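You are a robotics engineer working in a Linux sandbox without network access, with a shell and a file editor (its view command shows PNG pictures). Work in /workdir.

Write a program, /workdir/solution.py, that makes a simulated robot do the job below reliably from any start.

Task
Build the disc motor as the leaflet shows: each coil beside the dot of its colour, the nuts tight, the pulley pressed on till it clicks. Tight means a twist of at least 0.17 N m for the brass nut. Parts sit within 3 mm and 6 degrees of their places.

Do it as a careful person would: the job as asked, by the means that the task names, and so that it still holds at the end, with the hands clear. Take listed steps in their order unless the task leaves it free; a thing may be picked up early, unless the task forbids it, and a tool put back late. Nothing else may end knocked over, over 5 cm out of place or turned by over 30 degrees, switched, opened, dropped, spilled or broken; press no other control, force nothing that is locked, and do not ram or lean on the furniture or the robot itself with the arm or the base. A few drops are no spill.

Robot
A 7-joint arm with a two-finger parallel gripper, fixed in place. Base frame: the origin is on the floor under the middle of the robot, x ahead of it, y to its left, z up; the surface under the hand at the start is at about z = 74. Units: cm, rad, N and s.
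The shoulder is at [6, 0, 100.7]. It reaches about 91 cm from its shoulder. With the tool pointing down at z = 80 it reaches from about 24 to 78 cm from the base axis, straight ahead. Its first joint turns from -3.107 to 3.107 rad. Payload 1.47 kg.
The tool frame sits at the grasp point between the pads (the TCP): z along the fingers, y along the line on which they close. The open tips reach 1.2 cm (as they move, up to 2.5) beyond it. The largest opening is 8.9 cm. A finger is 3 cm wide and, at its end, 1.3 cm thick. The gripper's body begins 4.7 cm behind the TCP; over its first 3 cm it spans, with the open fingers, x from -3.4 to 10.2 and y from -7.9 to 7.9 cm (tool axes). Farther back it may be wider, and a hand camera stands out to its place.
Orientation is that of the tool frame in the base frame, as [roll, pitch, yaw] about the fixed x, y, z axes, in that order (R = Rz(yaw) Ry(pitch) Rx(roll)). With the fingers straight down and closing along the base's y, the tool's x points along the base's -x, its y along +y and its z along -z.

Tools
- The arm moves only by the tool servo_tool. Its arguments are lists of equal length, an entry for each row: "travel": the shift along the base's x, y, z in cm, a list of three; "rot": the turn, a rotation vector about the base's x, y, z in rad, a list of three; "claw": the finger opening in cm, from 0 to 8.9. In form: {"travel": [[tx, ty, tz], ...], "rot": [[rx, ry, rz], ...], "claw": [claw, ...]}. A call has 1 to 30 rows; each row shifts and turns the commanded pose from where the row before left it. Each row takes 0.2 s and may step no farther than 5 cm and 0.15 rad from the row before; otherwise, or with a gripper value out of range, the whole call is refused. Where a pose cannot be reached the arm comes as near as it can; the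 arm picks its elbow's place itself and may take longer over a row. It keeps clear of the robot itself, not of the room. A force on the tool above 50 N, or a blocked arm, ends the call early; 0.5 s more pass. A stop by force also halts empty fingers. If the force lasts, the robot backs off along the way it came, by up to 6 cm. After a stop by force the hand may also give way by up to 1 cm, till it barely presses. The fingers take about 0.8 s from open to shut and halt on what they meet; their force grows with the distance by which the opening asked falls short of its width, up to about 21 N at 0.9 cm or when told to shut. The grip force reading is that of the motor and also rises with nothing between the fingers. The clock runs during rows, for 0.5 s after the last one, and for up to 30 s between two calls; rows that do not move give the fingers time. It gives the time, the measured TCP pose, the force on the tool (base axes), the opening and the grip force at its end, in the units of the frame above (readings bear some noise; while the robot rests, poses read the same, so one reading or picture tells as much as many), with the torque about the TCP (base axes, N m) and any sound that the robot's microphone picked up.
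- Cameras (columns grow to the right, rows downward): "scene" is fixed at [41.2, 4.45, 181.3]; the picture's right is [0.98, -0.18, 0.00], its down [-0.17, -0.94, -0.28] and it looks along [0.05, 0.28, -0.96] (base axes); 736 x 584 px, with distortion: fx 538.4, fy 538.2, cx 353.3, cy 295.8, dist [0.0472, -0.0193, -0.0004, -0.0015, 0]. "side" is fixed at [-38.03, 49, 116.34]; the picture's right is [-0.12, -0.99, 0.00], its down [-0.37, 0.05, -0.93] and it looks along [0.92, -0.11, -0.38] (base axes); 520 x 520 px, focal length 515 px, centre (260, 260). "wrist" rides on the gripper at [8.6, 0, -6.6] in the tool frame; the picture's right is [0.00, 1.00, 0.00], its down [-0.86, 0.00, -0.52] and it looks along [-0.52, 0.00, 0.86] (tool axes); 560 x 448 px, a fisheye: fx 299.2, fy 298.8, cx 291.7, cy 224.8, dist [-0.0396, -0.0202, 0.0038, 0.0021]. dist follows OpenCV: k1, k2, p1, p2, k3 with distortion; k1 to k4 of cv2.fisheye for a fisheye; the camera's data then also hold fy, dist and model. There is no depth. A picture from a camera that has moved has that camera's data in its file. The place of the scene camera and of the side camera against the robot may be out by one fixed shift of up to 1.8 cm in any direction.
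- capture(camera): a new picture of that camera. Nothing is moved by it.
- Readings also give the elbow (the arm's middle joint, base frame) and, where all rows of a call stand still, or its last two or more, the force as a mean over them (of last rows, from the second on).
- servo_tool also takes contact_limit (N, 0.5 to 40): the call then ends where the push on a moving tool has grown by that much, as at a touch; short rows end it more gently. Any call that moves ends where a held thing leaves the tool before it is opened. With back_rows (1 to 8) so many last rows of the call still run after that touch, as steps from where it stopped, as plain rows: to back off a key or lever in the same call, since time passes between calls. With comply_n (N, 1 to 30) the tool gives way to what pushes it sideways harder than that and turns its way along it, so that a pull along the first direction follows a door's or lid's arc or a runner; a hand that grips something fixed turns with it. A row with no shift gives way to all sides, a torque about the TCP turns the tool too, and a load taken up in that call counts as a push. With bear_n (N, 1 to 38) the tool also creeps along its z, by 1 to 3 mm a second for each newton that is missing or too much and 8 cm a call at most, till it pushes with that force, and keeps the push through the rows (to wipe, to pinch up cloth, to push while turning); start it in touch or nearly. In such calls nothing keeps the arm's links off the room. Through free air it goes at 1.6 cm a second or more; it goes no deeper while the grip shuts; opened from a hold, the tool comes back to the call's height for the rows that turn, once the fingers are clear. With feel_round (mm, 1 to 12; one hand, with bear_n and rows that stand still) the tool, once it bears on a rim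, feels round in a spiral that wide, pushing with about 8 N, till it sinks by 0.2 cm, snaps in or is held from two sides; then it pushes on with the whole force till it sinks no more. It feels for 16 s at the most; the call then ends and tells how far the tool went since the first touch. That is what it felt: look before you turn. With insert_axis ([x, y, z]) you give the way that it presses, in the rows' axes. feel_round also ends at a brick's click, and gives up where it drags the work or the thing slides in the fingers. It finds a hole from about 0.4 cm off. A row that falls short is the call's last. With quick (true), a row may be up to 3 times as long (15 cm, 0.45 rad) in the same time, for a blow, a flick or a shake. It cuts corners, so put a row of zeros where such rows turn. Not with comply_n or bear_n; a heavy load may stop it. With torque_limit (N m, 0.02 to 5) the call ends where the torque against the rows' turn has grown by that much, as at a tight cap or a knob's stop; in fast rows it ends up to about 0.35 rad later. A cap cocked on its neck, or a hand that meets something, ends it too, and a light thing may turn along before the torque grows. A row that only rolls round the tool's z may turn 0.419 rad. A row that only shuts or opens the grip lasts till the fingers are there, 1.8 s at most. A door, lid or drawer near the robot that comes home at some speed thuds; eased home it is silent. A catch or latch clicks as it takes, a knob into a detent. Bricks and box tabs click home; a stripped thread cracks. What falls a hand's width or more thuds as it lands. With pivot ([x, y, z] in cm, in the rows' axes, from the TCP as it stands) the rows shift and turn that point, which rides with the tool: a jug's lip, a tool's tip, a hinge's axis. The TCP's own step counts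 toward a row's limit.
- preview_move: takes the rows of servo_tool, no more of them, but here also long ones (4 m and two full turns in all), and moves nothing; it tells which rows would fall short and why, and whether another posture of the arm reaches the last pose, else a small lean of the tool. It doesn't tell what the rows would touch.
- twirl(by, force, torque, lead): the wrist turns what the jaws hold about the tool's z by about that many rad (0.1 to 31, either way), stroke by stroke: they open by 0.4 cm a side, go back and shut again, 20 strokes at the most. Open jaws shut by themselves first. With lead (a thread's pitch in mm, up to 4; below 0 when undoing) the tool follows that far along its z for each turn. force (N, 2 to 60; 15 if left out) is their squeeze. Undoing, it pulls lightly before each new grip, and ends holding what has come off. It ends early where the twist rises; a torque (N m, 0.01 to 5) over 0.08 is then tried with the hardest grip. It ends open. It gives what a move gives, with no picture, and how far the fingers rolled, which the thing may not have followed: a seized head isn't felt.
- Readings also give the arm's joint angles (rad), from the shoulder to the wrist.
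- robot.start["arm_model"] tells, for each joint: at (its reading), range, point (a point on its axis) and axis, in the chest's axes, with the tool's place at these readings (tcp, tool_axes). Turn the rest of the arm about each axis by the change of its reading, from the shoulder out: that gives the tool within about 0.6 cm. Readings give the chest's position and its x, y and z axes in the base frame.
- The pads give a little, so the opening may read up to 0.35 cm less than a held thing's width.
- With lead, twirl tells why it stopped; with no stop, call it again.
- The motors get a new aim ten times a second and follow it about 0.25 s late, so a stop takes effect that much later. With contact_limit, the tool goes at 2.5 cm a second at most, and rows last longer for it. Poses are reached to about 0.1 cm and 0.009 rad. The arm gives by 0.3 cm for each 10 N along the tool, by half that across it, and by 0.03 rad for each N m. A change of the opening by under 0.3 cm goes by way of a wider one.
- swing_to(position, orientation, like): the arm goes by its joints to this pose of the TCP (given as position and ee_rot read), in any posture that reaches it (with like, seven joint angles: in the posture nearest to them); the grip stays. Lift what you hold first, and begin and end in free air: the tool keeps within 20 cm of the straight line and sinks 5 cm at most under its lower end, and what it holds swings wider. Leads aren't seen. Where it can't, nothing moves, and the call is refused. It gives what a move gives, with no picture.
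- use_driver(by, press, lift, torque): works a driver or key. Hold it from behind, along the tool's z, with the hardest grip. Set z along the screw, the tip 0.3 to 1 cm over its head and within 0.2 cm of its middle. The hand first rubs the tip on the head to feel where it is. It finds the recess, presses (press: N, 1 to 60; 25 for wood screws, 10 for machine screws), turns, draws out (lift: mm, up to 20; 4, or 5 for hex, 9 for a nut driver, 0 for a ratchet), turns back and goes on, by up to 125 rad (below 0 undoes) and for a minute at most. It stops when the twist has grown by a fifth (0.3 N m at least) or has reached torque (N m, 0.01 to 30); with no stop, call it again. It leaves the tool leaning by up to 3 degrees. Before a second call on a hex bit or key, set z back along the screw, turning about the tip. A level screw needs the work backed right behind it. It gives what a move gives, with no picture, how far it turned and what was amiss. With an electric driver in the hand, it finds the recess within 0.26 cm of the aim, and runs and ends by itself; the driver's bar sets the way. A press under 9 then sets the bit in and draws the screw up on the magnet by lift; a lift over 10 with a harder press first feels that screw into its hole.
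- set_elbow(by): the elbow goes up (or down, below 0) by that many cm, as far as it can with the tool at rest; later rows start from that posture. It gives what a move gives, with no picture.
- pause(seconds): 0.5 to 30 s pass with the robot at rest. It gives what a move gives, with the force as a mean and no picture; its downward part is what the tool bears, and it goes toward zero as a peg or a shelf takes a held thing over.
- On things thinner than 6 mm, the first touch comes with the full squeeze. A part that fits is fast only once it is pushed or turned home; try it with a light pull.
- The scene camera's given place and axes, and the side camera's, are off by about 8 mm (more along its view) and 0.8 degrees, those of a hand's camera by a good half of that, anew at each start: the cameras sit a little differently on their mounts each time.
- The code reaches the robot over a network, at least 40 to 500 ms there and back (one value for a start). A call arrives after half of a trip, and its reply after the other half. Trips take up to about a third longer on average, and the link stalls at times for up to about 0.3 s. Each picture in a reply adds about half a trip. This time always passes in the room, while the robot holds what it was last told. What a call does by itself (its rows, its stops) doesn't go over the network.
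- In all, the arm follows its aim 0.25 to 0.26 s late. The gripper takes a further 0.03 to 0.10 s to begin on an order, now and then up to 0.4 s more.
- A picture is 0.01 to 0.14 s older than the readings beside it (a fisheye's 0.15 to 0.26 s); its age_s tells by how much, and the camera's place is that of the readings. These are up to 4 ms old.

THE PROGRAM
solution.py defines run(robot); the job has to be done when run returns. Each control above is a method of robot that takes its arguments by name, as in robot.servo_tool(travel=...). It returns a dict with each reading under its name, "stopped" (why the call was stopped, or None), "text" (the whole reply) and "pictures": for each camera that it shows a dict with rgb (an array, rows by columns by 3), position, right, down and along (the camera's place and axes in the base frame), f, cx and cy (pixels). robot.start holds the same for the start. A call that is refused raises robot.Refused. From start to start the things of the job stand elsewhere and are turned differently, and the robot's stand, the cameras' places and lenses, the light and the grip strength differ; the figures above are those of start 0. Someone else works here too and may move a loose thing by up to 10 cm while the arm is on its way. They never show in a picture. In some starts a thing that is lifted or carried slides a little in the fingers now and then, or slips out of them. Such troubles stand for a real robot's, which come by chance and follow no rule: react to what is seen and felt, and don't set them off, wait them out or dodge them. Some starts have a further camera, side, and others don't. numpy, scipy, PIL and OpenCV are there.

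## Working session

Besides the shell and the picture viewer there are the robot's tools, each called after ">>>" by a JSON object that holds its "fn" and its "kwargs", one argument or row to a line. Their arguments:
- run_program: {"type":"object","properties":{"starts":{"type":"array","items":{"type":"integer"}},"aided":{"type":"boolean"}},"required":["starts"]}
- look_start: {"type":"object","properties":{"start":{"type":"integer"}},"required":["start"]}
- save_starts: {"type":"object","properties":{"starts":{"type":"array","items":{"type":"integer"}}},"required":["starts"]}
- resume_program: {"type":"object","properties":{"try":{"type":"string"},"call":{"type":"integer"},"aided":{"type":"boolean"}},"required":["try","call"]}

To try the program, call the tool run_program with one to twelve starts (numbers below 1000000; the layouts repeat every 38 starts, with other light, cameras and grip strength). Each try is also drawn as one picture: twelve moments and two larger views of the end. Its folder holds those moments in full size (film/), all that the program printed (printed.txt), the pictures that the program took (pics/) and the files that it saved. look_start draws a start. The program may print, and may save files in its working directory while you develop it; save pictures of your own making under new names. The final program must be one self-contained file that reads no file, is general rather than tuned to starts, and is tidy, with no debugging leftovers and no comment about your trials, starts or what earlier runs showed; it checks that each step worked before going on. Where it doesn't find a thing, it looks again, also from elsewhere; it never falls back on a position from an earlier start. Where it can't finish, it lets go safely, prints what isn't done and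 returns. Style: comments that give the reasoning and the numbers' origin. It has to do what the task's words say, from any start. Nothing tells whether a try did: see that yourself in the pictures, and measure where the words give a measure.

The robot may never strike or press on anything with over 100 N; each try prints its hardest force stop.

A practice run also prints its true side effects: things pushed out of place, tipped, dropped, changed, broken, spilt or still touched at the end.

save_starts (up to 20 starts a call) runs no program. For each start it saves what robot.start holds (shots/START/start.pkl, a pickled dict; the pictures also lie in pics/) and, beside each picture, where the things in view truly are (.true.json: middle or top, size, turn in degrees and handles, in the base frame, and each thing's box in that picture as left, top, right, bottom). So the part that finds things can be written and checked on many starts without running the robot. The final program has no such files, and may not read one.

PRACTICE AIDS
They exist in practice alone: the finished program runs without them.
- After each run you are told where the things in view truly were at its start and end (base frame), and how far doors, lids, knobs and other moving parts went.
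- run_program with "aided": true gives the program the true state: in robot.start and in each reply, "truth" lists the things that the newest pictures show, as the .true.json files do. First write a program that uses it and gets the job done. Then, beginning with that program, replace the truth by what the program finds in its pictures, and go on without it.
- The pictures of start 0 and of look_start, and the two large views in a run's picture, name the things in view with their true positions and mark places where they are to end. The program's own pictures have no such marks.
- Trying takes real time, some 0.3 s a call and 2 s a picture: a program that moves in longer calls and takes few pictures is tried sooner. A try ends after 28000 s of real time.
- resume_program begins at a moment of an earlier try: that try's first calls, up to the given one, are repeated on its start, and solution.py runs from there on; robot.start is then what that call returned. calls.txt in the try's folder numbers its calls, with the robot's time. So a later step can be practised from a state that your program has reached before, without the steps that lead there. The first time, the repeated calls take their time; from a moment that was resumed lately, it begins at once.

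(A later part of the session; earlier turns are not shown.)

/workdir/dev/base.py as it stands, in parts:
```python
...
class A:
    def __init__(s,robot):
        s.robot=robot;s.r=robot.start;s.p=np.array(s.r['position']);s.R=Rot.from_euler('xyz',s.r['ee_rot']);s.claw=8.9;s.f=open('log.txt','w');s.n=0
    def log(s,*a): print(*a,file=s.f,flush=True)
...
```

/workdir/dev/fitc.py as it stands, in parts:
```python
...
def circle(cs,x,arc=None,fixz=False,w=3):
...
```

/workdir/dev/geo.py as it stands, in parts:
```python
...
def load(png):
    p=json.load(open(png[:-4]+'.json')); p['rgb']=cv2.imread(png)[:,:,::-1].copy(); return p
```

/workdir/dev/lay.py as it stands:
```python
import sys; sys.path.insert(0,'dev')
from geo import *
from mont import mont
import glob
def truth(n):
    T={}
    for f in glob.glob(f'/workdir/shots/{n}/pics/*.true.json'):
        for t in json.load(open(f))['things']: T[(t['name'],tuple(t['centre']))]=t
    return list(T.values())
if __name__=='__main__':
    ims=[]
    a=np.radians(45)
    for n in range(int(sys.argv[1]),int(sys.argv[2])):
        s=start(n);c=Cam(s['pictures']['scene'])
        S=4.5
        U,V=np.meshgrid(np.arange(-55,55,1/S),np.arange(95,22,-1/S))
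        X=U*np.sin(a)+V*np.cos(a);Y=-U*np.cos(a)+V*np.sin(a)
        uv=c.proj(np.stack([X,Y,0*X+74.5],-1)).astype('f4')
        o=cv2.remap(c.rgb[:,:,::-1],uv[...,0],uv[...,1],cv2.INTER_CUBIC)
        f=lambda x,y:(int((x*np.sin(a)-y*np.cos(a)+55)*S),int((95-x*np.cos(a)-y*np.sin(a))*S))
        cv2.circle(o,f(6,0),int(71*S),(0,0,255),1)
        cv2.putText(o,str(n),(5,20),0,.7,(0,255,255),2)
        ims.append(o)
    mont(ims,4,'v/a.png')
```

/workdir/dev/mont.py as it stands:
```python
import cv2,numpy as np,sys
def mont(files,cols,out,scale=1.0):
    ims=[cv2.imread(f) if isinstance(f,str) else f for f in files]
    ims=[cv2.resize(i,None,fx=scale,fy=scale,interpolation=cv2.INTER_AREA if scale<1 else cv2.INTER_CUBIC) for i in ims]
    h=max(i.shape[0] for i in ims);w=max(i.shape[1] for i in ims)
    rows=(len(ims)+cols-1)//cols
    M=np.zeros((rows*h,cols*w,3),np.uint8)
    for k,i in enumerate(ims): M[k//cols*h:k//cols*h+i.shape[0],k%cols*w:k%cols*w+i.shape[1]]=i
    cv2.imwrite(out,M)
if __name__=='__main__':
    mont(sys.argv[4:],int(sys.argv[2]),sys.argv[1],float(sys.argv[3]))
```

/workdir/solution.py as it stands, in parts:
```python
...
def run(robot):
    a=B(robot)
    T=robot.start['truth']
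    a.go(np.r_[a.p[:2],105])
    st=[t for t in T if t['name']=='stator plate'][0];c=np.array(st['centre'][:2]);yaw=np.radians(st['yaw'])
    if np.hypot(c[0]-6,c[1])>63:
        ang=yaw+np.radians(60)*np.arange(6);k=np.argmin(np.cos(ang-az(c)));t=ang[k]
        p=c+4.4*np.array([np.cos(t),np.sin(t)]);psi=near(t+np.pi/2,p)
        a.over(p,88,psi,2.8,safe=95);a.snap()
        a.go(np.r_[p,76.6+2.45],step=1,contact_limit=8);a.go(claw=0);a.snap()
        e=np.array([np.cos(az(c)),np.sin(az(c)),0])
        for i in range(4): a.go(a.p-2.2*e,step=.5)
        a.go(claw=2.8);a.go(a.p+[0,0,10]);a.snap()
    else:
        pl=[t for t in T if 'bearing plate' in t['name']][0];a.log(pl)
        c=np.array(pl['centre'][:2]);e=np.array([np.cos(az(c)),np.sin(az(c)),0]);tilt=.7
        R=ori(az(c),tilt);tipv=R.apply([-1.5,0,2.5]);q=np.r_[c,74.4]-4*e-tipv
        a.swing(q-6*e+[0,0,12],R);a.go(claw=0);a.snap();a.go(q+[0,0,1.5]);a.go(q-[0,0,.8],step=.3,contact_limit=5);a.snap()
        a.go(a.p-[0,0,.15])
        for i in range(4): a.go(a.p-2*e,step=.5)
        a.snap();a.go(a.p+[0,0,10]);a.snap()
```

```bash
mkdir -p /workdir/src; cd /workdir; cat > src/a_head.py <<'E'
"""Assemble the disc motor with a 7-joint arm, a parallel gripper and the wrist camera.

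Units are cm, rad, N and s. A pose is a 4 x 4 matrix in the base frame.
"""
import cv2
import numpy as np
from scipy.optimize import least_squares
from scipy.spatial.transform import Rotation

TAU = 2 * np.pi
UP = np.array([0.0, 0.0, 1.0])


# ---------------------------------------------------------------- geometry

def wrap(angle, period=TAU):
    return (angle + period / 2) % period - period / 2


def heading(angle):
    return np.array([np.cos(angle), np.sin(angle), 0.0])


def make_pose(position=(0, 0, 0), turn=(0, 0, 0)):
    pose = np.eye(4)
    pose[:3, :3] = cv2.Rodrigues(np.array(turn, float))[0]
    pose[:3, 3] = position
    return pose


def apply(pose, points):
    return np.asarray(points, float) @ pose[:3, :3].T + pose[:3, 3]


def yaw_of(pose):
    return np.arctan2(pose[1, 0], pose[0, 0])


def lean_of(pose):
    return np.arccos(np.clip(pose[2, 2], -1, 1))


def nudged(pose, step):
    """The pose shifted by step[:3] and turned about its own origin by step[3:], in base axes."""
    result = make_pose(pose[:3, 3] + step[:3], step[3:])
    result[:3, :3] = result[:3, :3] @ pose[:3, :3]
    return result


def around(radius, degrees):
    return [tuple(radius * heading(a)[:2]) for a in np.radians(degrees)]

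E
cat > src/b_shapes.py <<'E'

# ---------------------------------------------------------------- the kit

class Shape:
    """A part as upright cylinders and edges, with the origin under the middle of its foot.

    drums (x, y, radius, bottom, top) are real cylinders and give edges; fill only stands in for
    other matter, which hides things and is in the way. rings (x, y, radius, z) and lines
    (from, to) are further edges.
    """

    def __init__(self, drums=(), rings=(), lines=(), fill=()):
        self.drums = np.array(drums, float).reshape(-1, 5)
        self.solids = np.array([*drums, *fill], float).reshape(-1, 5)
        self.radius = (np.hypot(*self.solids[:, :2].T) + self.solids[:, 2]).max()
        self.height = self.solids[:, 4].max()
        self.rings, self.lines = list(rings), list(lines)
        points, tangents = [], []
        for x, y, r, z in [*rings, *[(x, y, r, z) for x, y, r, *ends in drums for z in ends]]:
            a = np.linspace(0, TAU, int(np.clip(TAU * r / 0.2, 14, 90)), endpoint=False)
            points.append(np.c_[x + r * np.cos(a), y + r * np.sin(a), np.full(len(a), z)])
            tangents.append(np.c_[-np.sin(a), np.cos(a), 0 * a])
        for start, end in np.array(lines, float).reshape(-1, 2, 3):
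            length = np.linalg.norm(end - start)
            points.append(np.linspace(start, end, int(np.clip(length / 0.3, 6, 40))))
            tangents.append(np.tile((end - start) / length, (len(points[-1]), 1)))
        self.points, self.tangents = np.vstack(points), np.vstack(tangents)

    def edges(self, eye):
        """Edge points and their tangents, with the outlines that the drums show to this eye."""
        points, tangents = [self.points], [self.tangents]
        for x, y, r, bottom, top in self.drums:
            distance = np.hypot(eye[0] - x, eye[1] - y)
            z = np.arange(bottom + 0.15, top - 0.1, 0.25)
            if distance > 1.5 * r:
                for side in (-1, 1):
                    a = np.arctan2(eye[1] - y, eye[0] - x) + side * np.arccos(r / distance)
                    points.append([x, y, 0] + r * heading(a) + np.outer(z, UP))
                    tangents.append(np.tile(UP, (len(z), 1)))
        return np.vstack(points), np.vstack(tangents)

    def hides(self, points, eye):
        """Which points have a solid, shrunk by 0.4 mm, between them and the eye (own frame)."""
        ray = eye - points
        x, y, r, bottom, top = self.solids.T[:, :, None]
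        dx, dy = points[:, 0] - x, points[:, 1] - y
        a = ray[:, 0] ** 2 + ray[:, 1] ** 2 + 1e-9
        b = (dx * ray[:, 0] + dy * ray[:, 1]) / a
        root = np.sqrt(np.maximum(b * b - (dx * dx + dy * dy - (r - 0.04) ** 2) / a, 0))
        rise = ray[:, 2] + 1e-9
        low, high = (bottom + 0.04 - points[:, 2]) / rise, (top - 0.04 - points[:, 2]) / rise
        enter = np.maximum(np.maximum(-b - root, np.minimum(low, high)), 0)
        leave = np.minimum(np.minimum(-b + root, np.maximum(low, high)), 1)
        return (enter < leave).any(0)

    def distance(self, points):
        """How far each point (own frame) is from the nearest solid; below 0 inside."""
        x, y, r, bottom, top = self.solids.T[:, :, None]
        out = np.hypot(points[:, 0] - x, points[:, 1] - y) - r
        over = np.maximum(bottom - points[:, 2], points[:, 2] - top)
        return (np.hypot(np.maximum(out, 0), np.maximum(over, 0))
                + np.minimum(np.maximum(out, over), 0)).min(0)


def round_shape(drums, rings=()):
    return Shape([(0, 0, *d) for d in drums], [(0, 0, *r) for r in rings])


POLES = around(4.4, range(0, 360, 60))
DOTS = around(7.1, range(0, 360, 60))
STUDS = around(8.0, (90, 210, 330))
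DECK = 1.8

SHAPES = {
    'stator': Shape(
        drums=[(0, 0, 9.25, 0, DECK), (0, 0, 1.85, DECK, 2.2),
               *[(*p, 0.7, DECK, 4.2) for p in POLES], *[(*p, 0.3, DECK, 9.0) for p in STUDS]],
        rings=[(0, 0, 1.45, 2.2), *[(*p, 0.55, DECK) for p in DOTS]],
        fill=[(x, -8.1, 1.2, DECK, 3.2) for x in (-1.2, 0, 1.2)]),
    'bearing': round_shape([(1.4, 0, 1.2)], [(1.15, 1.2), (0.85, 1.2), (0.62, 1.2)]),
    'coil': round_shape([(1.6, 0, 0.25), (1.4, 0.25, 2.15), (1.6, 2.15, 2.4)], [(0.75, 2.4)]),
    'shaft': round_shape([(0.6, 0, 1.0), (0.9, 1.0, 2.5), (0.6, 2.5, 8.2)]),
    'rotor': Shape(drums=[(0, 0, 5.6, 0, 0.6), (0, 0, 1.4, 0.6, 2.1)], rings=[(0, 0, 0.7, 2.1)]),
    'sleeve': round_shape([(0.8, 0, 5.2)], [(0.375, 5.2)]),
    'plate': Shape(
        drums=[(0, 0, 2.0, 0.4, 1.25), *[(*p, 0.9, 0.4, 0.7) for p in STUDS]],
        rings=[(0, 0, 1.45, 1.25), *[(*p, 1.1, 0.4) for p in around(4.7, (90, 210, 330))],
               *[(*p, 0.375, 0.7) for p in STUDS]],
        lines=[[5.3 * heading(a) + s * heading(a + TAU / 4) + 0.4 * UP for s in (-6.8, 6.8)]
               for a in np.radians((30, 150, 270))],
        fill=[(0, 0, 5.3, 0, 0.4), *[(*p, 2.9, 0, 0.4) for p in around(4.8, (90, 210, 330))],
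              *[(*p, 1.3, 0, 0.4) for p in STUDS]]),
    'nut': round_shape([(1.25, 0, 2.0)], [(0.35, 2.0)]),
    'pulley': round_shape([(1.7, 0, 1.6)]),
}


class Thing:
    def __init__(self, kind, pose, colour=None):
        self.kind, self.pose, self.colour = kind, pose, colour
        self.shape = SHAPES[kind]

    @property
    def position(self):
        return self.pose[:3, 3]

    def local(self, points):
        return (points - self.position) @ self.pose[:3, :3]

E
cat > src/c_vision.py <<'E'

# ---------------------------------------------------------------- seeing

# The wrist camera's nominal place on the tool: right, down, along and position as columns.
MOUNT = np.array([[0, -0.8559, -0.517, 8.63],
                  [1, 0, 0, 0],
                  [0, -0.517, 0.8559, -6.58],
                  [0, 0, 0, 1]])


def finger_tip(gap):
    """How far the tips reach beyond the TCP: they swing on 5.5 cm links, 1.2 open, 2.5 shut."""
    return np.sqrt(5.5 ** 2 - (gap / 2 - 0.9) ** 2) - 3.0


def box_points(xs, ys, zs, spacing):
    """Points on the faces of a box."""
    axes = [np.linspace(a, b, int(abs(b - a) / spacing) + 2) for a, b in (xs, ys, zs)]
    grid = np.stack(np.meshgrid(*axes), -1).reshape(-1, 3)
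    return grid[((grid == np.transpose([xs, ys, zs])[:, None]).any(0)).any(1)]


def finger_boxes(gap):
    """Pad, back and knuckle of both fingers as (x, y, z) spans in the tool frame."""
    tip = finger_tip(gap)
    steps = ((1.0, 1.6, 0), (1.6, 3.6, 1.4), (3.5, 9.0, 3.6))  # thickness; from, to behind the tip
    return [((-1.55, 1.55), (s * gap / 2, s * (gap / 2 + thick)), (tip - back, tip - front))
            for s in (-1, 1) for thick, back, front in steps]


def sample(image, pixels):
    pixels = np.asarray(pixels, np.float32)
    flat = pixels.reshape(-1, pixels.shape[-2], 2)
    values = cv2.remap(image, flat, None, cv2.INTER_LINEAR, borderMode=cv2.BORDER_CONSTANT)
    return values.reshape(pixels.shape[:-1] + image.shape[2:])


class View:
    """One picture of the wrist camera, with the hand's pose at that moment."""

    def __init__(self, picture, position, gap, mount):
        self.lens = np.array([picture['f'], picture['fy'], picture['cx'], picture['cy']])
        self.bend = picture['dist']
        # The picture's axes carry more digits than the tool's reading.
        axes = np.transpose([picture['right'], picture['down'], picture['along']])
        self.hand = make_pose(position)
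        self.hand[:3, :3] = Rotation.from_matrix(axes @ MOUNT[:3, :3].T).as_matrix()
        self.gap = gap
        self.rgb = cv2.GaussianBlur(picture['rgb'].astype(np.float32), (0, 0), 0.6)
        self.ridges = self._ridges()
        self.set_mount(mount)

    def set_mount(self, mount):
        self.camera = self.hand @ mount
        self.eye = self.camera[:3, 3]
        self.free = self._free()

    def project(self, points, camera=None):
        camera = self.camera if camera is None else camera
        q = (points - camera[:3, 3]) @ camera[:3, :3]
        r = np.hypot(q[..., 0], q[..., 1]) + 1e-9
        angle = np.minimum(np.arctan2(r, q[..., 2]), 1.4)
        a, k = angle * angle, self.bend
        scale = angle * (1 + a * (k[0] + a * (k[1] + a * (k[2] + a * k[3])))) / r
        return q[..., :2] * scale[..., None] * self.lens[:2] + self.lens[2:]

    def _free(self):
        """1 where the picture shows the room: not the lens's black rim, the fingers or the palm."""
        free = np.zeros(self.rgb.shape[:2], np.uint8)
        cv2.circle(free, tuple(self.lens[2:].astype(int)), 275, 1, -1)
        free[:3], free[385:], free[:, :3], free[:, -3:] = 0, 0, 0, 0
        for box in finger_boxes(self.gap):
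            outline = self.project(apply(self.hand, box_points(*box, 1.0)))
            cv2.fillConvexPoly(free, cv2.convexHull(np.rint(outline).astype(np.int32)), 0)
        return cv2.erode(free, np.ones((5, 5), np.uint8)).astype(np.float32)

    def _ridges(self):
        """Edge direction at twice its angle, of length near 1 on the crest of a clear edge."""
        light = cv2.GaussianBlur(np.log(self.rgb + 30), (0, 0), 0.6)
        gx, gy = (cv2.Scharr(light, -1, *d) / 32 for d in ((1, 0), (0, 1)))
        xx, yy, xy = (gx * gx).mean(2), (gy * gy).mean(2), (gx * gy).mean(2)
        crest = cv2.dilate(xx + yy, np.ones((3, 3), np.uint8))
        return np.dstack([xx - yy, 2 * xy]) / (crest + 0.015 ** 2)[..., None]

    def edges(self, thing, others=()):
        """The thing's edge points that nothing known hides (own frame), and their normals here."""
        eye = thing.local(self.eye)
        points, tangents = thing.shape.edges(eye)
        shown = ~thing.shape.hides(points, eye)
        world = apply(thing.pose, points)
        for other in others:
            if other is not thing and np.linalg.norm(other.position - thing.position) < 25:
                shown &= ~other.shape.hides(other.local(world), other.local(self.eye))
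        points, tangents = points[shown], tangents[shown]
        along = (self.project(apply(thing.pose, points + 0.01 * tangents))
                 - self.project(apply(thing.pose, points)))
        along /= np.linalg.norm(along, axis=1, keepdims=True) + 1e-12
        return points, along[:, ::-1] * [1, -1]

    def agreement(self, pixels, normals):
        """Sum of how well the picture's edges run as expected, and the number of points in view."""
        free = sample(self.free, pixels)
        ridges = sample(self.ridges, pixels)
        nx, ny = normals.T
        match = ridges[..., 0] * (nx * nx - ny * ny) + ridges[..., 1] * 2 * nx * ny
        return (match * free).sum(-1), free.sum(-1)

    def snap_to_edges(self, pixels, normals, reach):
        """The nearest good edge along each normal, to a fraction of a pixel, and its weight."""
        steps = np.arange(-reach - 1, reach + 1.01, 0.25)
        line = pixels[:, None] + steps[:, None] * normals[:, None]
        profile = sample(self.rgb, line)
        slope = np.linalg.norm(profile[:, 6:] - profile[:, :-6], axis=2)
        steps, left, middle, right = steps[4:-4], slope[:, :-2], slope[:, 1:-1], slope[:, 2:]
        merit = np.sqrt(middle) * np.exp(-(steps / reach) ** 2) * (middle >= np.maximum(left, right))
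        best = np.arange(len(pixels)), merit.argmax(1)
        shift = 0.125 * (left - right)[best] / np.minimum((left - 2 * middle + right)[best], -1e-6)
        found = pixels + normals * (steps[best[1]] + np.clip(shift, -0.25, 0.25))[:, None]
        match, _ = self.agreement(found[:, None], np.zeros((1, 2)) + normals[:1])
        ridges = sample(self.ridges, found)
        nx, ny = normals.T
        match = ridges[:, 0] * (nx * nx - ny * ny) + ridges[:, 1] * 2 * nx * ny
        weight = np.clip(2 * match - 0.4, 0, 1) * (sample(self.free, found) > 0.99) * (merit[best] > 0)
        return found, weight


def scores(thing, views, others=(), shifts=((0, 0, 0),)):
    """Mean edge agreement, 0 to 1, of the thing when moved by each of the shifts."""
    shifts = np.asarray(shifts, float)
    total, count = np.zeros(len(shifts)), np.full(len(shifts), 10.0)
    for view in views:
        points, normals = view.edges(thing, others)
        if len(points):
            pixels = view.project(apply(thing.pose, points) + shifts[:, None])
            match, seen = view.agreement(pixels, normals)
            total, count = total + match, count + seen
    return total / count


def slide(thing, views, others, span, step):
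    """Move the thing to its best place on a level grid."""
    axis = np.arange(-span, span + step / 2, step)
    shifts = np.stack(np.meshgrid(axis, axis, [0]), -1).reshape(-1, 3)
    result = scores(thing, views, others, shifts)
    thing.pose = make_pose(shifts[result.argmax()]) @ thing.pose
    return result.max()


def spin(thing, views, others, turns):
    """Turn the thing about the vertical by the best of these angles."""
    poses = [nudged(thing.pose, [0, 0, 0, 0, 0, turn]) for turn in turns]
    result = [scores(Thing(thing.kind, pose), views, others)[0] for pose in poses]
    thing.pose = poses[int(np.argmax(result))]
    return max(result)


def match_edges(thing, view, others, reach):
    points, normals = view.edges(thing, others)
    if not len(points):
        return points, normals, normals, np.zeros(0)
    return (points, normals,
            *view.snap_to_edges(view.project(apply(thing.pose, points)), normals, reach))


def fit(thing, views, others, freedoms, reaches=(3, 2, 1.5)):
    """Refine the pose on the edges. Each row of freedoms is a step (see nudged) of likely size."""
    freedoms, start = np.asarray(freedoms, float), thing.pose
    amounts = np.zeros(len(freedoms))
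    for reach in reaches:
        matches = [(view, *match_edges(thing, view, others, reach)) for view in views]

        def misfit(amounts):
            pose = nudged(start, amounts @ freedoms)
            return np.concatenate([0.4 * amounts] + [
                weight * ((view.project(apply(pose, points)) - found) * normals).sum(1)
                for view, points, normals, found, weight in matches])

        amounts = least_squares(misfit, amounts, loss='cauchy', f_scale=0.3 * reach, max_nfev=12).x
        thing.pose = nudged(start, amounts @ freedoms)
    return scores(thing, views, others)[0]


LEVEL = np.diag([0.5, 0.5, 0, 0, 0, 0])[:2]
LEVEL_AND_YAW = np.diag([0.5, 0.5, 0, 0, 0, 0.1])[[0, 1, 5]]


def calibrate(stator, views):
    """The camera's true mount, fitted together with the stator's pose on views from all round."""
    copies = [Thing('stator', stator.pose) for _ in views]
    for copy, view in zip(copies, views):
        slide(copy, [view], (), 1.5, 0.15)
        fit(copy, [view], (), np.diag([0.5, 0.5, 0.5, 0.02, 0.02, 0.05]))
    start, x = stator.pose, np.zeros(10)
    likely = np.array([0.5, 0.5, 0.5, 0.012, 0.012, 0.012, 2, 2, 1, 0.1])

    def unpack(x):
        x = x * likely
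        return MOUNT @ make_pose(x[:3], x[3:6]), nudged(start, [*x[6:9], 0, 0, x[9]])

    for reach in (1.5, 2, 1.5, 1.5):
        matches = [(view, *match_edges(copy, view, (), reach)) for copy, view in zip(copies, views)]

        def misfit(x):
            mount, pose = unpack(x)
            return np.concatenate([0.4 * x] + [
                weight * ((view.project(apply(pose, points), view.hand @ mount) - found) * normals).sum(1)
                for view, points, normals, found, weight in matches])

        x = least_squares(misfit, least_squares(misfit, x).x, loss='cauchy', f_scale=0.4).x
        mount, stator.pose = unpack(x)
        for copy, view in zip(copies, views):
            copy.pose = stator.pose
            view.set_mount(mount)
    return mount

E
cat > dev/data.py <<'E'
import sys,glob,pickle,json,time
sys.path.insert(0,'/workdir/dev')
for f in sorted(glob.glob('/workdir/src/[a-c]*.py')): exec(compile(open(f).read(),f,'exec'))
from mont import mont
from lay import truth
np.set_printoptions(precision=3,suppress=True,linewidth=200)
KIND={'stator plate':'stator','ball bearing':'bearing','motor shaft':'shaft','rotor disc':'rotor','spacer sleeve':'sleeve','bearing plate':'plate','brass nut':'nut'}
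def kind(n): return 'coil' if 'coil' in n else 'pulley' if 'pulley' in n else KIND.get(n,n)
def load9(s,run='009'):
    D=pickle.load(open(f'/workdir/runs/{run}_start{s}/shots.pkl','rb'));F=sorted(glob.glob(f'/workdir/runs/{run}_start{s}/pics/*_wrist.png'))[1:]
    b=[]
    for d in D:
        p=d['pic'];Rt=np.array([p['right'],p['down'],p['along']]).T@MOUNT[:3,:3].T;d['t2']=np.array(p['position'])-Rt@MOUNT[:3,3];b.append(d['t2']-d['tcp'])
    b=np.mean(b,0);V=[]
    for d,f in zip(D,F):
        p=dict(d['pic'],rgb=cv2.imread(f)[:,:,::-1]);v=View(p,d['t2']-b,d['gap'],MOUNT);v.tag=d['tag'];v.raw=p['rgb'];V.append(v)
    return V
def true_things(s):
    return [Thing(kind(t['name']),make_pose([*t['centre'][:2],t['foot_top_z'][0]],[0,0,np.radians(t['yaw'])]),t['name'].split()[0]) for t in truth(s) if kind(t['name']) in SHAPES]
def draw(v,things,others=(),box=None,S=2,gain=1,mask=True):
    im=np.clip(v.raw[:,:,::-1]*float(gain),0,255).astype('u1');im=cv2.resize(im,None,fx=S,fy=S,interpolation=cv2.INTER_CUBIC)
    if mask:
        cs,_=cv2.findContours(cv2.resize(v.free.astype('u1'),None,fx=S,fy=S,interpolation=0),cv2.RETR_LIST,cv2.CHAIN_APPROX_SIMPLE);cv2.drawContours(im,cs,-1,(255,0,255),1)
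    for t in things:
        P,N=v.edges(t,others)
        for u in (v.project(apply(t.pose,P))+.5)*S-.5: cv2.circle(im,(int(u[0]*16),int(u[1]*16)),12,(0,255,0),-1,cv2.LINE_AA,4)
    if box is not None:
        c=v.project(apply(things[0].pose,[0,0,things[0].shape.height/2]))*S
        im=cv2.getRectSubPix(im,(int(box*S),int(box*S)),(float(round(c[0])),float(round(c[1]))))
    return im
E
cat > dev/t.py <<'E'
from data import *
C={};ims=[]
for s in (1,4,14,22,25,34):
    V=load9(s);T=true_things(s);st=[t for t in T if t.kind=='stator'][0];p0=st.pose.copy()
    st.pose=nudged(st.pose,np.array([.5,-.6,0,0,0,.02]))
    t0=time.time();cal=[v for v in V if v.tag=='cal'];m=calibrate(st,cal);d=np.linalg.inv(MOUNT)@m
    print(s,round(time.time()-t0,1),d[:3,3],Rotation.from_matrix(d[:3,:3]).as_rotvec(),st.position-p0[:3,3],np.degrees(yaw_of(st.pose)-yaw_of(p0)).round(2),[scores(st,[v])[0].round(2) for v in cal])
    C[s]=(m,st.pose)
    if s in(4,25): ims+=[draw(v,[st],box=320) for v in cal[:3]]
pickle.dump(C,open('dev/cal9.pkl','wb'));mont(ims,3,'v/a.png')
E
python3 dev/t.py
```

```text
1 1.6 [0.056 0.576 0.16 ] [0.003 0.003 0.008] [ 0.031 -0.013 -0.116] -0.36 [np.float64(0.57), np.float64(0.53), np.float64(0.54), np.float64(0.56)]
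4 1.1 [0.026 0.592 0.406] [ 0.005 -0.    -0.017] [-0.033 -0.025 -0.024] 0.39 [np.float64(0.49), np.float64(0.53), np.float64(0.58), np.float64(0.59)]
14 1.5 [ 0.166  0.276 -0.424] [-0.001  0.005 -0.006] [ 0.02   0.027 -0.053] 0.54 [np.float64(0.53), np.float64(0.62), np.float64(0.59), np.float64(0.6)]
22 1.5 [-0.086  0.294  1.622] [-0.006 -0.005 -0.003] [ 0.044 -0.025 -1.257] 0.61 [np.float64(0.29), np.float64(0.32), np.float64(0.31), np.float64(0.32)]
25 2.2 [ 0.35   0.078 -0.962] [ 0.004 -0.028  0.057] [ 0.046 -0.077  0.305] -4.37 [np.float64(0.14), np.float64(0.6), np.float64(0.59), np.float64(0.57)]
34 1.9 [ 0.757  0.405 -0.448] [-0.003 -0.017  0.022] [-0.034  0.046  0.077] -0.8 [np.float64(0.52), np.float64(0.51), np.float64(0.58), np.float64(0.58)]
```

View /workdir/v/a.png

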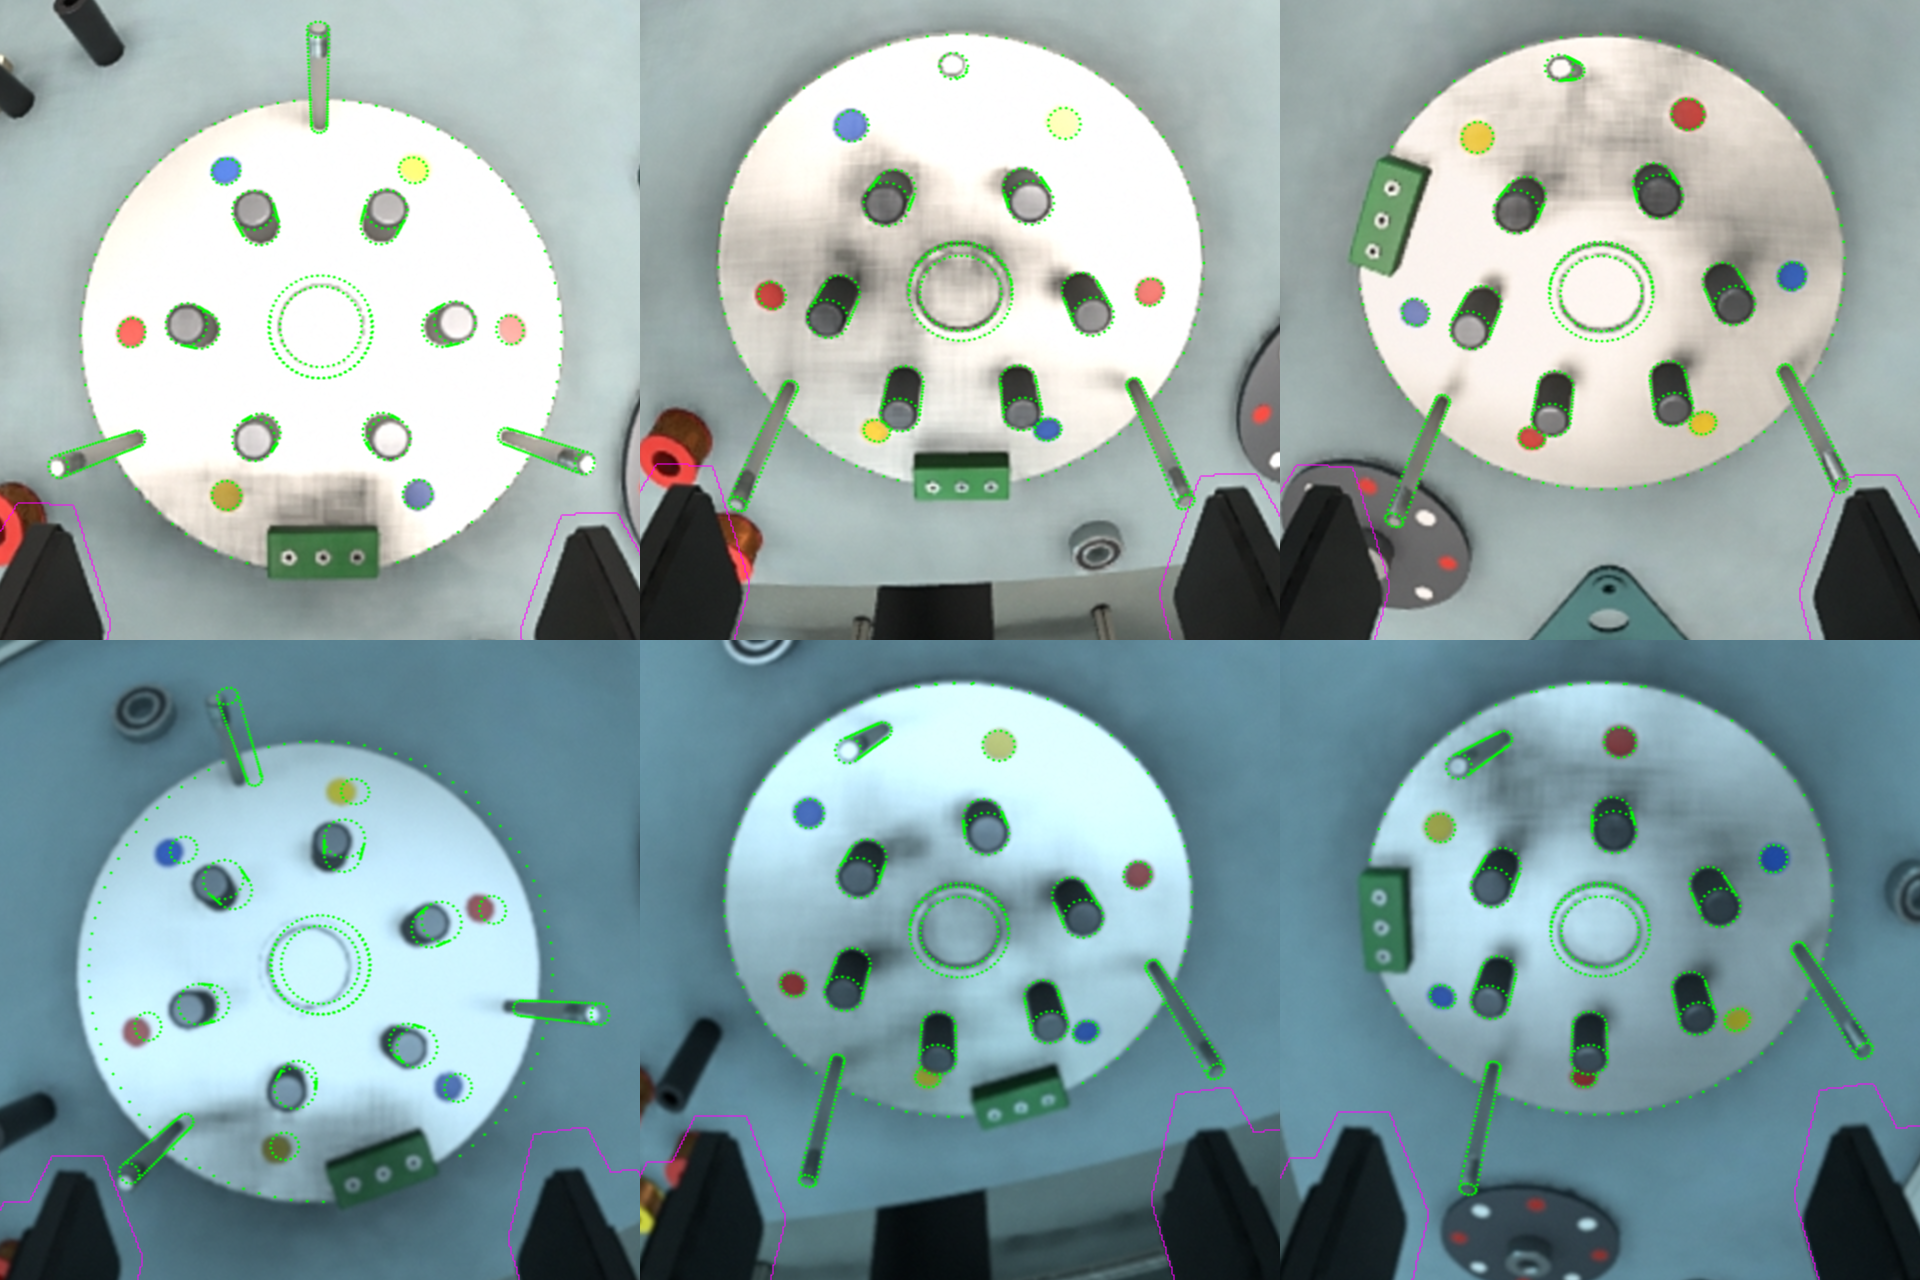

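```bash
cd /workdir; python3 - <<'E'
import re
s=open('src/c_vision.py').read()
s=s.replace("""        self.ridges = self._ridges()
""","""        self.ridges = self._ridges()
        self.haze = cv2.GaussianBlur(self.ridges, (0, 0), 1.6)  # for searching on a coarse grid
""")
s=s.replace(s[s.index("    def agreement"):s.index("    def snap_to_edges")],'''    def agreement(self, pixels, normals, coarse=False):
        """How well the picture's edges at these pixels run as expected, from -1 to 1."""
        ridges = sample(self.haze if coarse else self.ridges, pixels)
        nx, ny = normals.T
        return ridges[..., 0] * (nx * nx - ny * ny) + ridges[..., 1] * 2 * nx * ny

''')
s=s.replace(s[s.index("        match, _ = self.agreement(found"):s.index("        return found, weight")],'''        weight = np.clip(2 * self.agreement(found, normals) - 0.4, 0, 1)
''').replace("        return found, weight\n","        return found, weight * (sample(self.free, found) > 0.99) * (merit[best] > 0)\n")
s=s.replace("shifts=((0, 0, 0),)):","shifts=((0, 0, 0),), coarse=False):").replace("""            match, seen = view.agreement(pixels, normals)
            total, count = total + match, count + seen
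""","""            free = sample(view.free, pixels)
            total += (view.agreement(pixels, normals, coarse) * free).sum(1)
            count += free.sum(1)
""").replace("scores(thing, views, others, shifts)","scores(thing, views, others, shifts, coarse=True)").replace("scores(Thing(thing.kind, pose), views, others)[0]","scores(Thing(thing.kind, pose), views, others, coarse=True)[0]")
s=s.replace("""        slide(copy, [view], (), 1.5, 0.15)
        fit(copy, [view], (), np.diag([0.5, 0.5, 0.5, 0.02, 0.02, 0.05]))
""","""        slide(copy, [view], (), 2.0, 0.2)
        fit(copy, [view], (), np.diag([0.5, 0.5, 0.5, 0.02, 0.02, 0.05]), (6, 4, 3, 2))
""")
open('src/c_vision.py','w').write(s)
E
cat > dev/t.py <<'E'
from data import *
C={};ims=[]
for s in (1,4,14,22,25,34):
  V=load9(s)
  for trial in range(2):
    for v in V: v.set_mount(MOUNT)
    T=true_things(s);st=[t for t in T if t.kind=='stator'][0];p0=st.pose.copy()
    st.pose=nudged(st.pose,np.array([.5,-.6,0,0,0,.02])*(1-2*trial))
    t0=time.time();cal=[v for v in V if v.tag=='cal' or v.tag=='survey' and sample(v.free,v.project(apply(st.pose,[[*p,2] for p in DOTS]))).sum()>4.5];m=calibrate(st,cal);d=np.linalg.inv(MOUNT)@m
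    print(s,round(time.time()-t0,1),d[:3,3],Rotation.from_matrix(d[:3,:3]).as_rotvec(),st.position-p0[:3,3],np.degrees(yaw_of(st.pose)-yaw_of(p0)).round(2),np.round([scores(st,[v])[0] for v in cal],2))
    C[s]=(m,st.pose)
pickle.dump(C,open('dev/cal9.pkl','wb'))
E
python3 dev/t.py
```

```text
1 1.8 [0.04  0.635 0.19 ] [0.006 0.004 0.008] [ 0.033 -0.01  -0.141] -0.32 [0.55 0.56 0.54 0.54 0.56]
1 2.2 [0.053 0.626 0.195] [0.006 0.003 0.008] [ 0.037 -0.01  -0.13 ] -0.36 [0.53 0.55 0.56 0.54 0.55 0.55]
4 2.9 [0.089 0.594 0.41 ] [ 0.005 -0.006 -0.004] [-0.03  -0.029  0.002] -0.42 [0.48 0.52 0.46 0.51 0.5  0.52 0.58 0.59]
4 2.8 [0.089 0.593 0.41 ] [ 0.005 -0.006 -0.004] [-0.03  -0.029  0.001] -0.42 [0.48 0.52 0.46 0.51 0.5  0.52 0.58 0.59]
14 1.4 [ 0.186  0.225 -0.432] [-0.004  0.003  0.   ] [ 0.02   0.025 -0.052] 0.17 [0.54 0.54 0.62 0.58 0.6 ]
14 1.8 [ 0.185  0.226 -0.432] [-0.004  0.003  0.   ] [ 0.02   0.026 -0.05 ] 0.17 [0.54 0.54 0.62 0.58 0.6 ]
22 1.6 [-0.136  0.407  1.58 ] [ 0.    -0.003  0.002] [ 0.039 -0.023 -0.092] 0.36 [0.54 0.55 0.59 0.58 0.59]
22 1.9 [-0.138  0.406  1.581] [ 0.    -0.003  0.002] [ 0.039 -0.023 -0.094] 0.35 [0.54 0.55 0.59 0.58 0.59]
25 2.6 [-0.337 -0.01  -0.893] [0.002 0.011 0.   ] [ 0.053 -0.072  0.254] -0.47 [0.52 0.55 0.49 0.12 0.59 0.59 0.57]
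25 2.2 [-0.336 -0.01  -0.893] [0.002 0.011 0.   ] [ 0.052 -0.071  0.254] -0.47 [0.52 0.55 0.49 0.12 0.59 0.59 0.57]
34 2.8 [ 0.635  0.391 -0.479] [-0.004 -0.009  0.005] [-0.041  0.048  0.083] 0.26 [0.46 0.55 0.53 0.52 0.49 0.58 0.58]
34 2.7 [ 0.634  0.391 -0.479] [-0.004 -0.009  0.005] [-0.041  0.048  0.083] 0.26 [0.46 0.55 0.53 0.52 0.49 0.58 0.58]
```

```bash
cd /workdir; sed -n 12,13p runs/009_start25/log.txt | cut -c1-200; cat >> dev/data.py <<'E'
def calibrated(s):
    V=load9(s);m,p=pickle.load(open('/workdir/dev/cal9.pkl','rb'))[s]
    for v in V: v.set_mount(m)
    T=true_things(s)
    for t in T:
        if t.kind=='stator': t.pose=p
        else: t.pose[2,3]+=p[2,3]-74
        if t.kind=='plate':
            vs=[v for v in V if v.tag=='bearing plate'];p0=t.pose.copy();best=[]
            for a in (0,60):
                t.pose=nudged(p0,np.array([0,0,0,0,0,np.radians(a)]));best.append((slide(t,vs,(),3,.2),a,t.pose))
            t.pose=max(best,key=lambda b:b[0])[2];fit(t,vs,(),LEVEL_AND_YAW)
    return V,T
def closest(V,t,n=1): return sorted([v for v in V if sample(v.free,v.project(t.position[None]+[0,0,1]))[0]>.9],key=lambda v:np.linalg.norm(v.eye-t.position)*(1+np.linalg.norm(v.project(t.position)-[290,224])/400))[:n]
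E
cat > dev/t.py <<'E'
from data import *
ims=[]
for s in (4,14,34):
    V,T=calibrated(s)
    for k in ('bearing','coil','shaft','rotor','sleeve','plate','nut'):
        t=[t for t in T if t.kind==k][0];v=closest(V,t)[0];sc=fit(t,[v],T,LEVEL)
        b={'rotor':190,'plate':250,'shaft':100}.get(k,64)
        im=draw(v,[t],T,box=b,S=280/b,mask=False,gain=1.3);im=cv2.resize(im,(280,280));cv2.putText(im,'%.2f'%sc,(3,20),0,.6,(0,0,255),2);ims.append(im)
    for k in ('bearing','coil','shaft','rotor','sleeve','plate','nut'):
        t=[t for t in T if t.kind==k][0];v=closest(V,t,3)[2]
        b={'rotor':140,'plate':200,'shaft':100}.get(k,50)
        c=v.project(apply(t.pose,[0,0,t.shape.height/2]));im=cv2.getRectSubPix(np.ascontiguousarray(v.raw[:,:,::-1]),(b,b),tuple(np.round(c)));ims.append(cv2.resize(np.clip(im*1.3,0,255).astype('u1'),(280,280),interpolation=cv2.INTER_CUBIC))
mont(ims,7,'v/a.png')
E
python3 dev/t.py
```

```text
12 swing 14.2 [50.53 25.07 88.  ] e [-0.12   0.155 -0.081] [-0.005 -0.002 -0.   ] F [-1.5, 0.3, 0.9] [-0.05, -0.03, -0.03] g 8.88 0.2 q [0.602, 0.054, -0.089, 2.443, -0.009, 0.197, 0.012]  
13 snap [ 8.734  0.034 -6.503] [-0.516 -0.002  0.856] ['stopped', 'text', 'taken', 'truth', 'pictures']
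```

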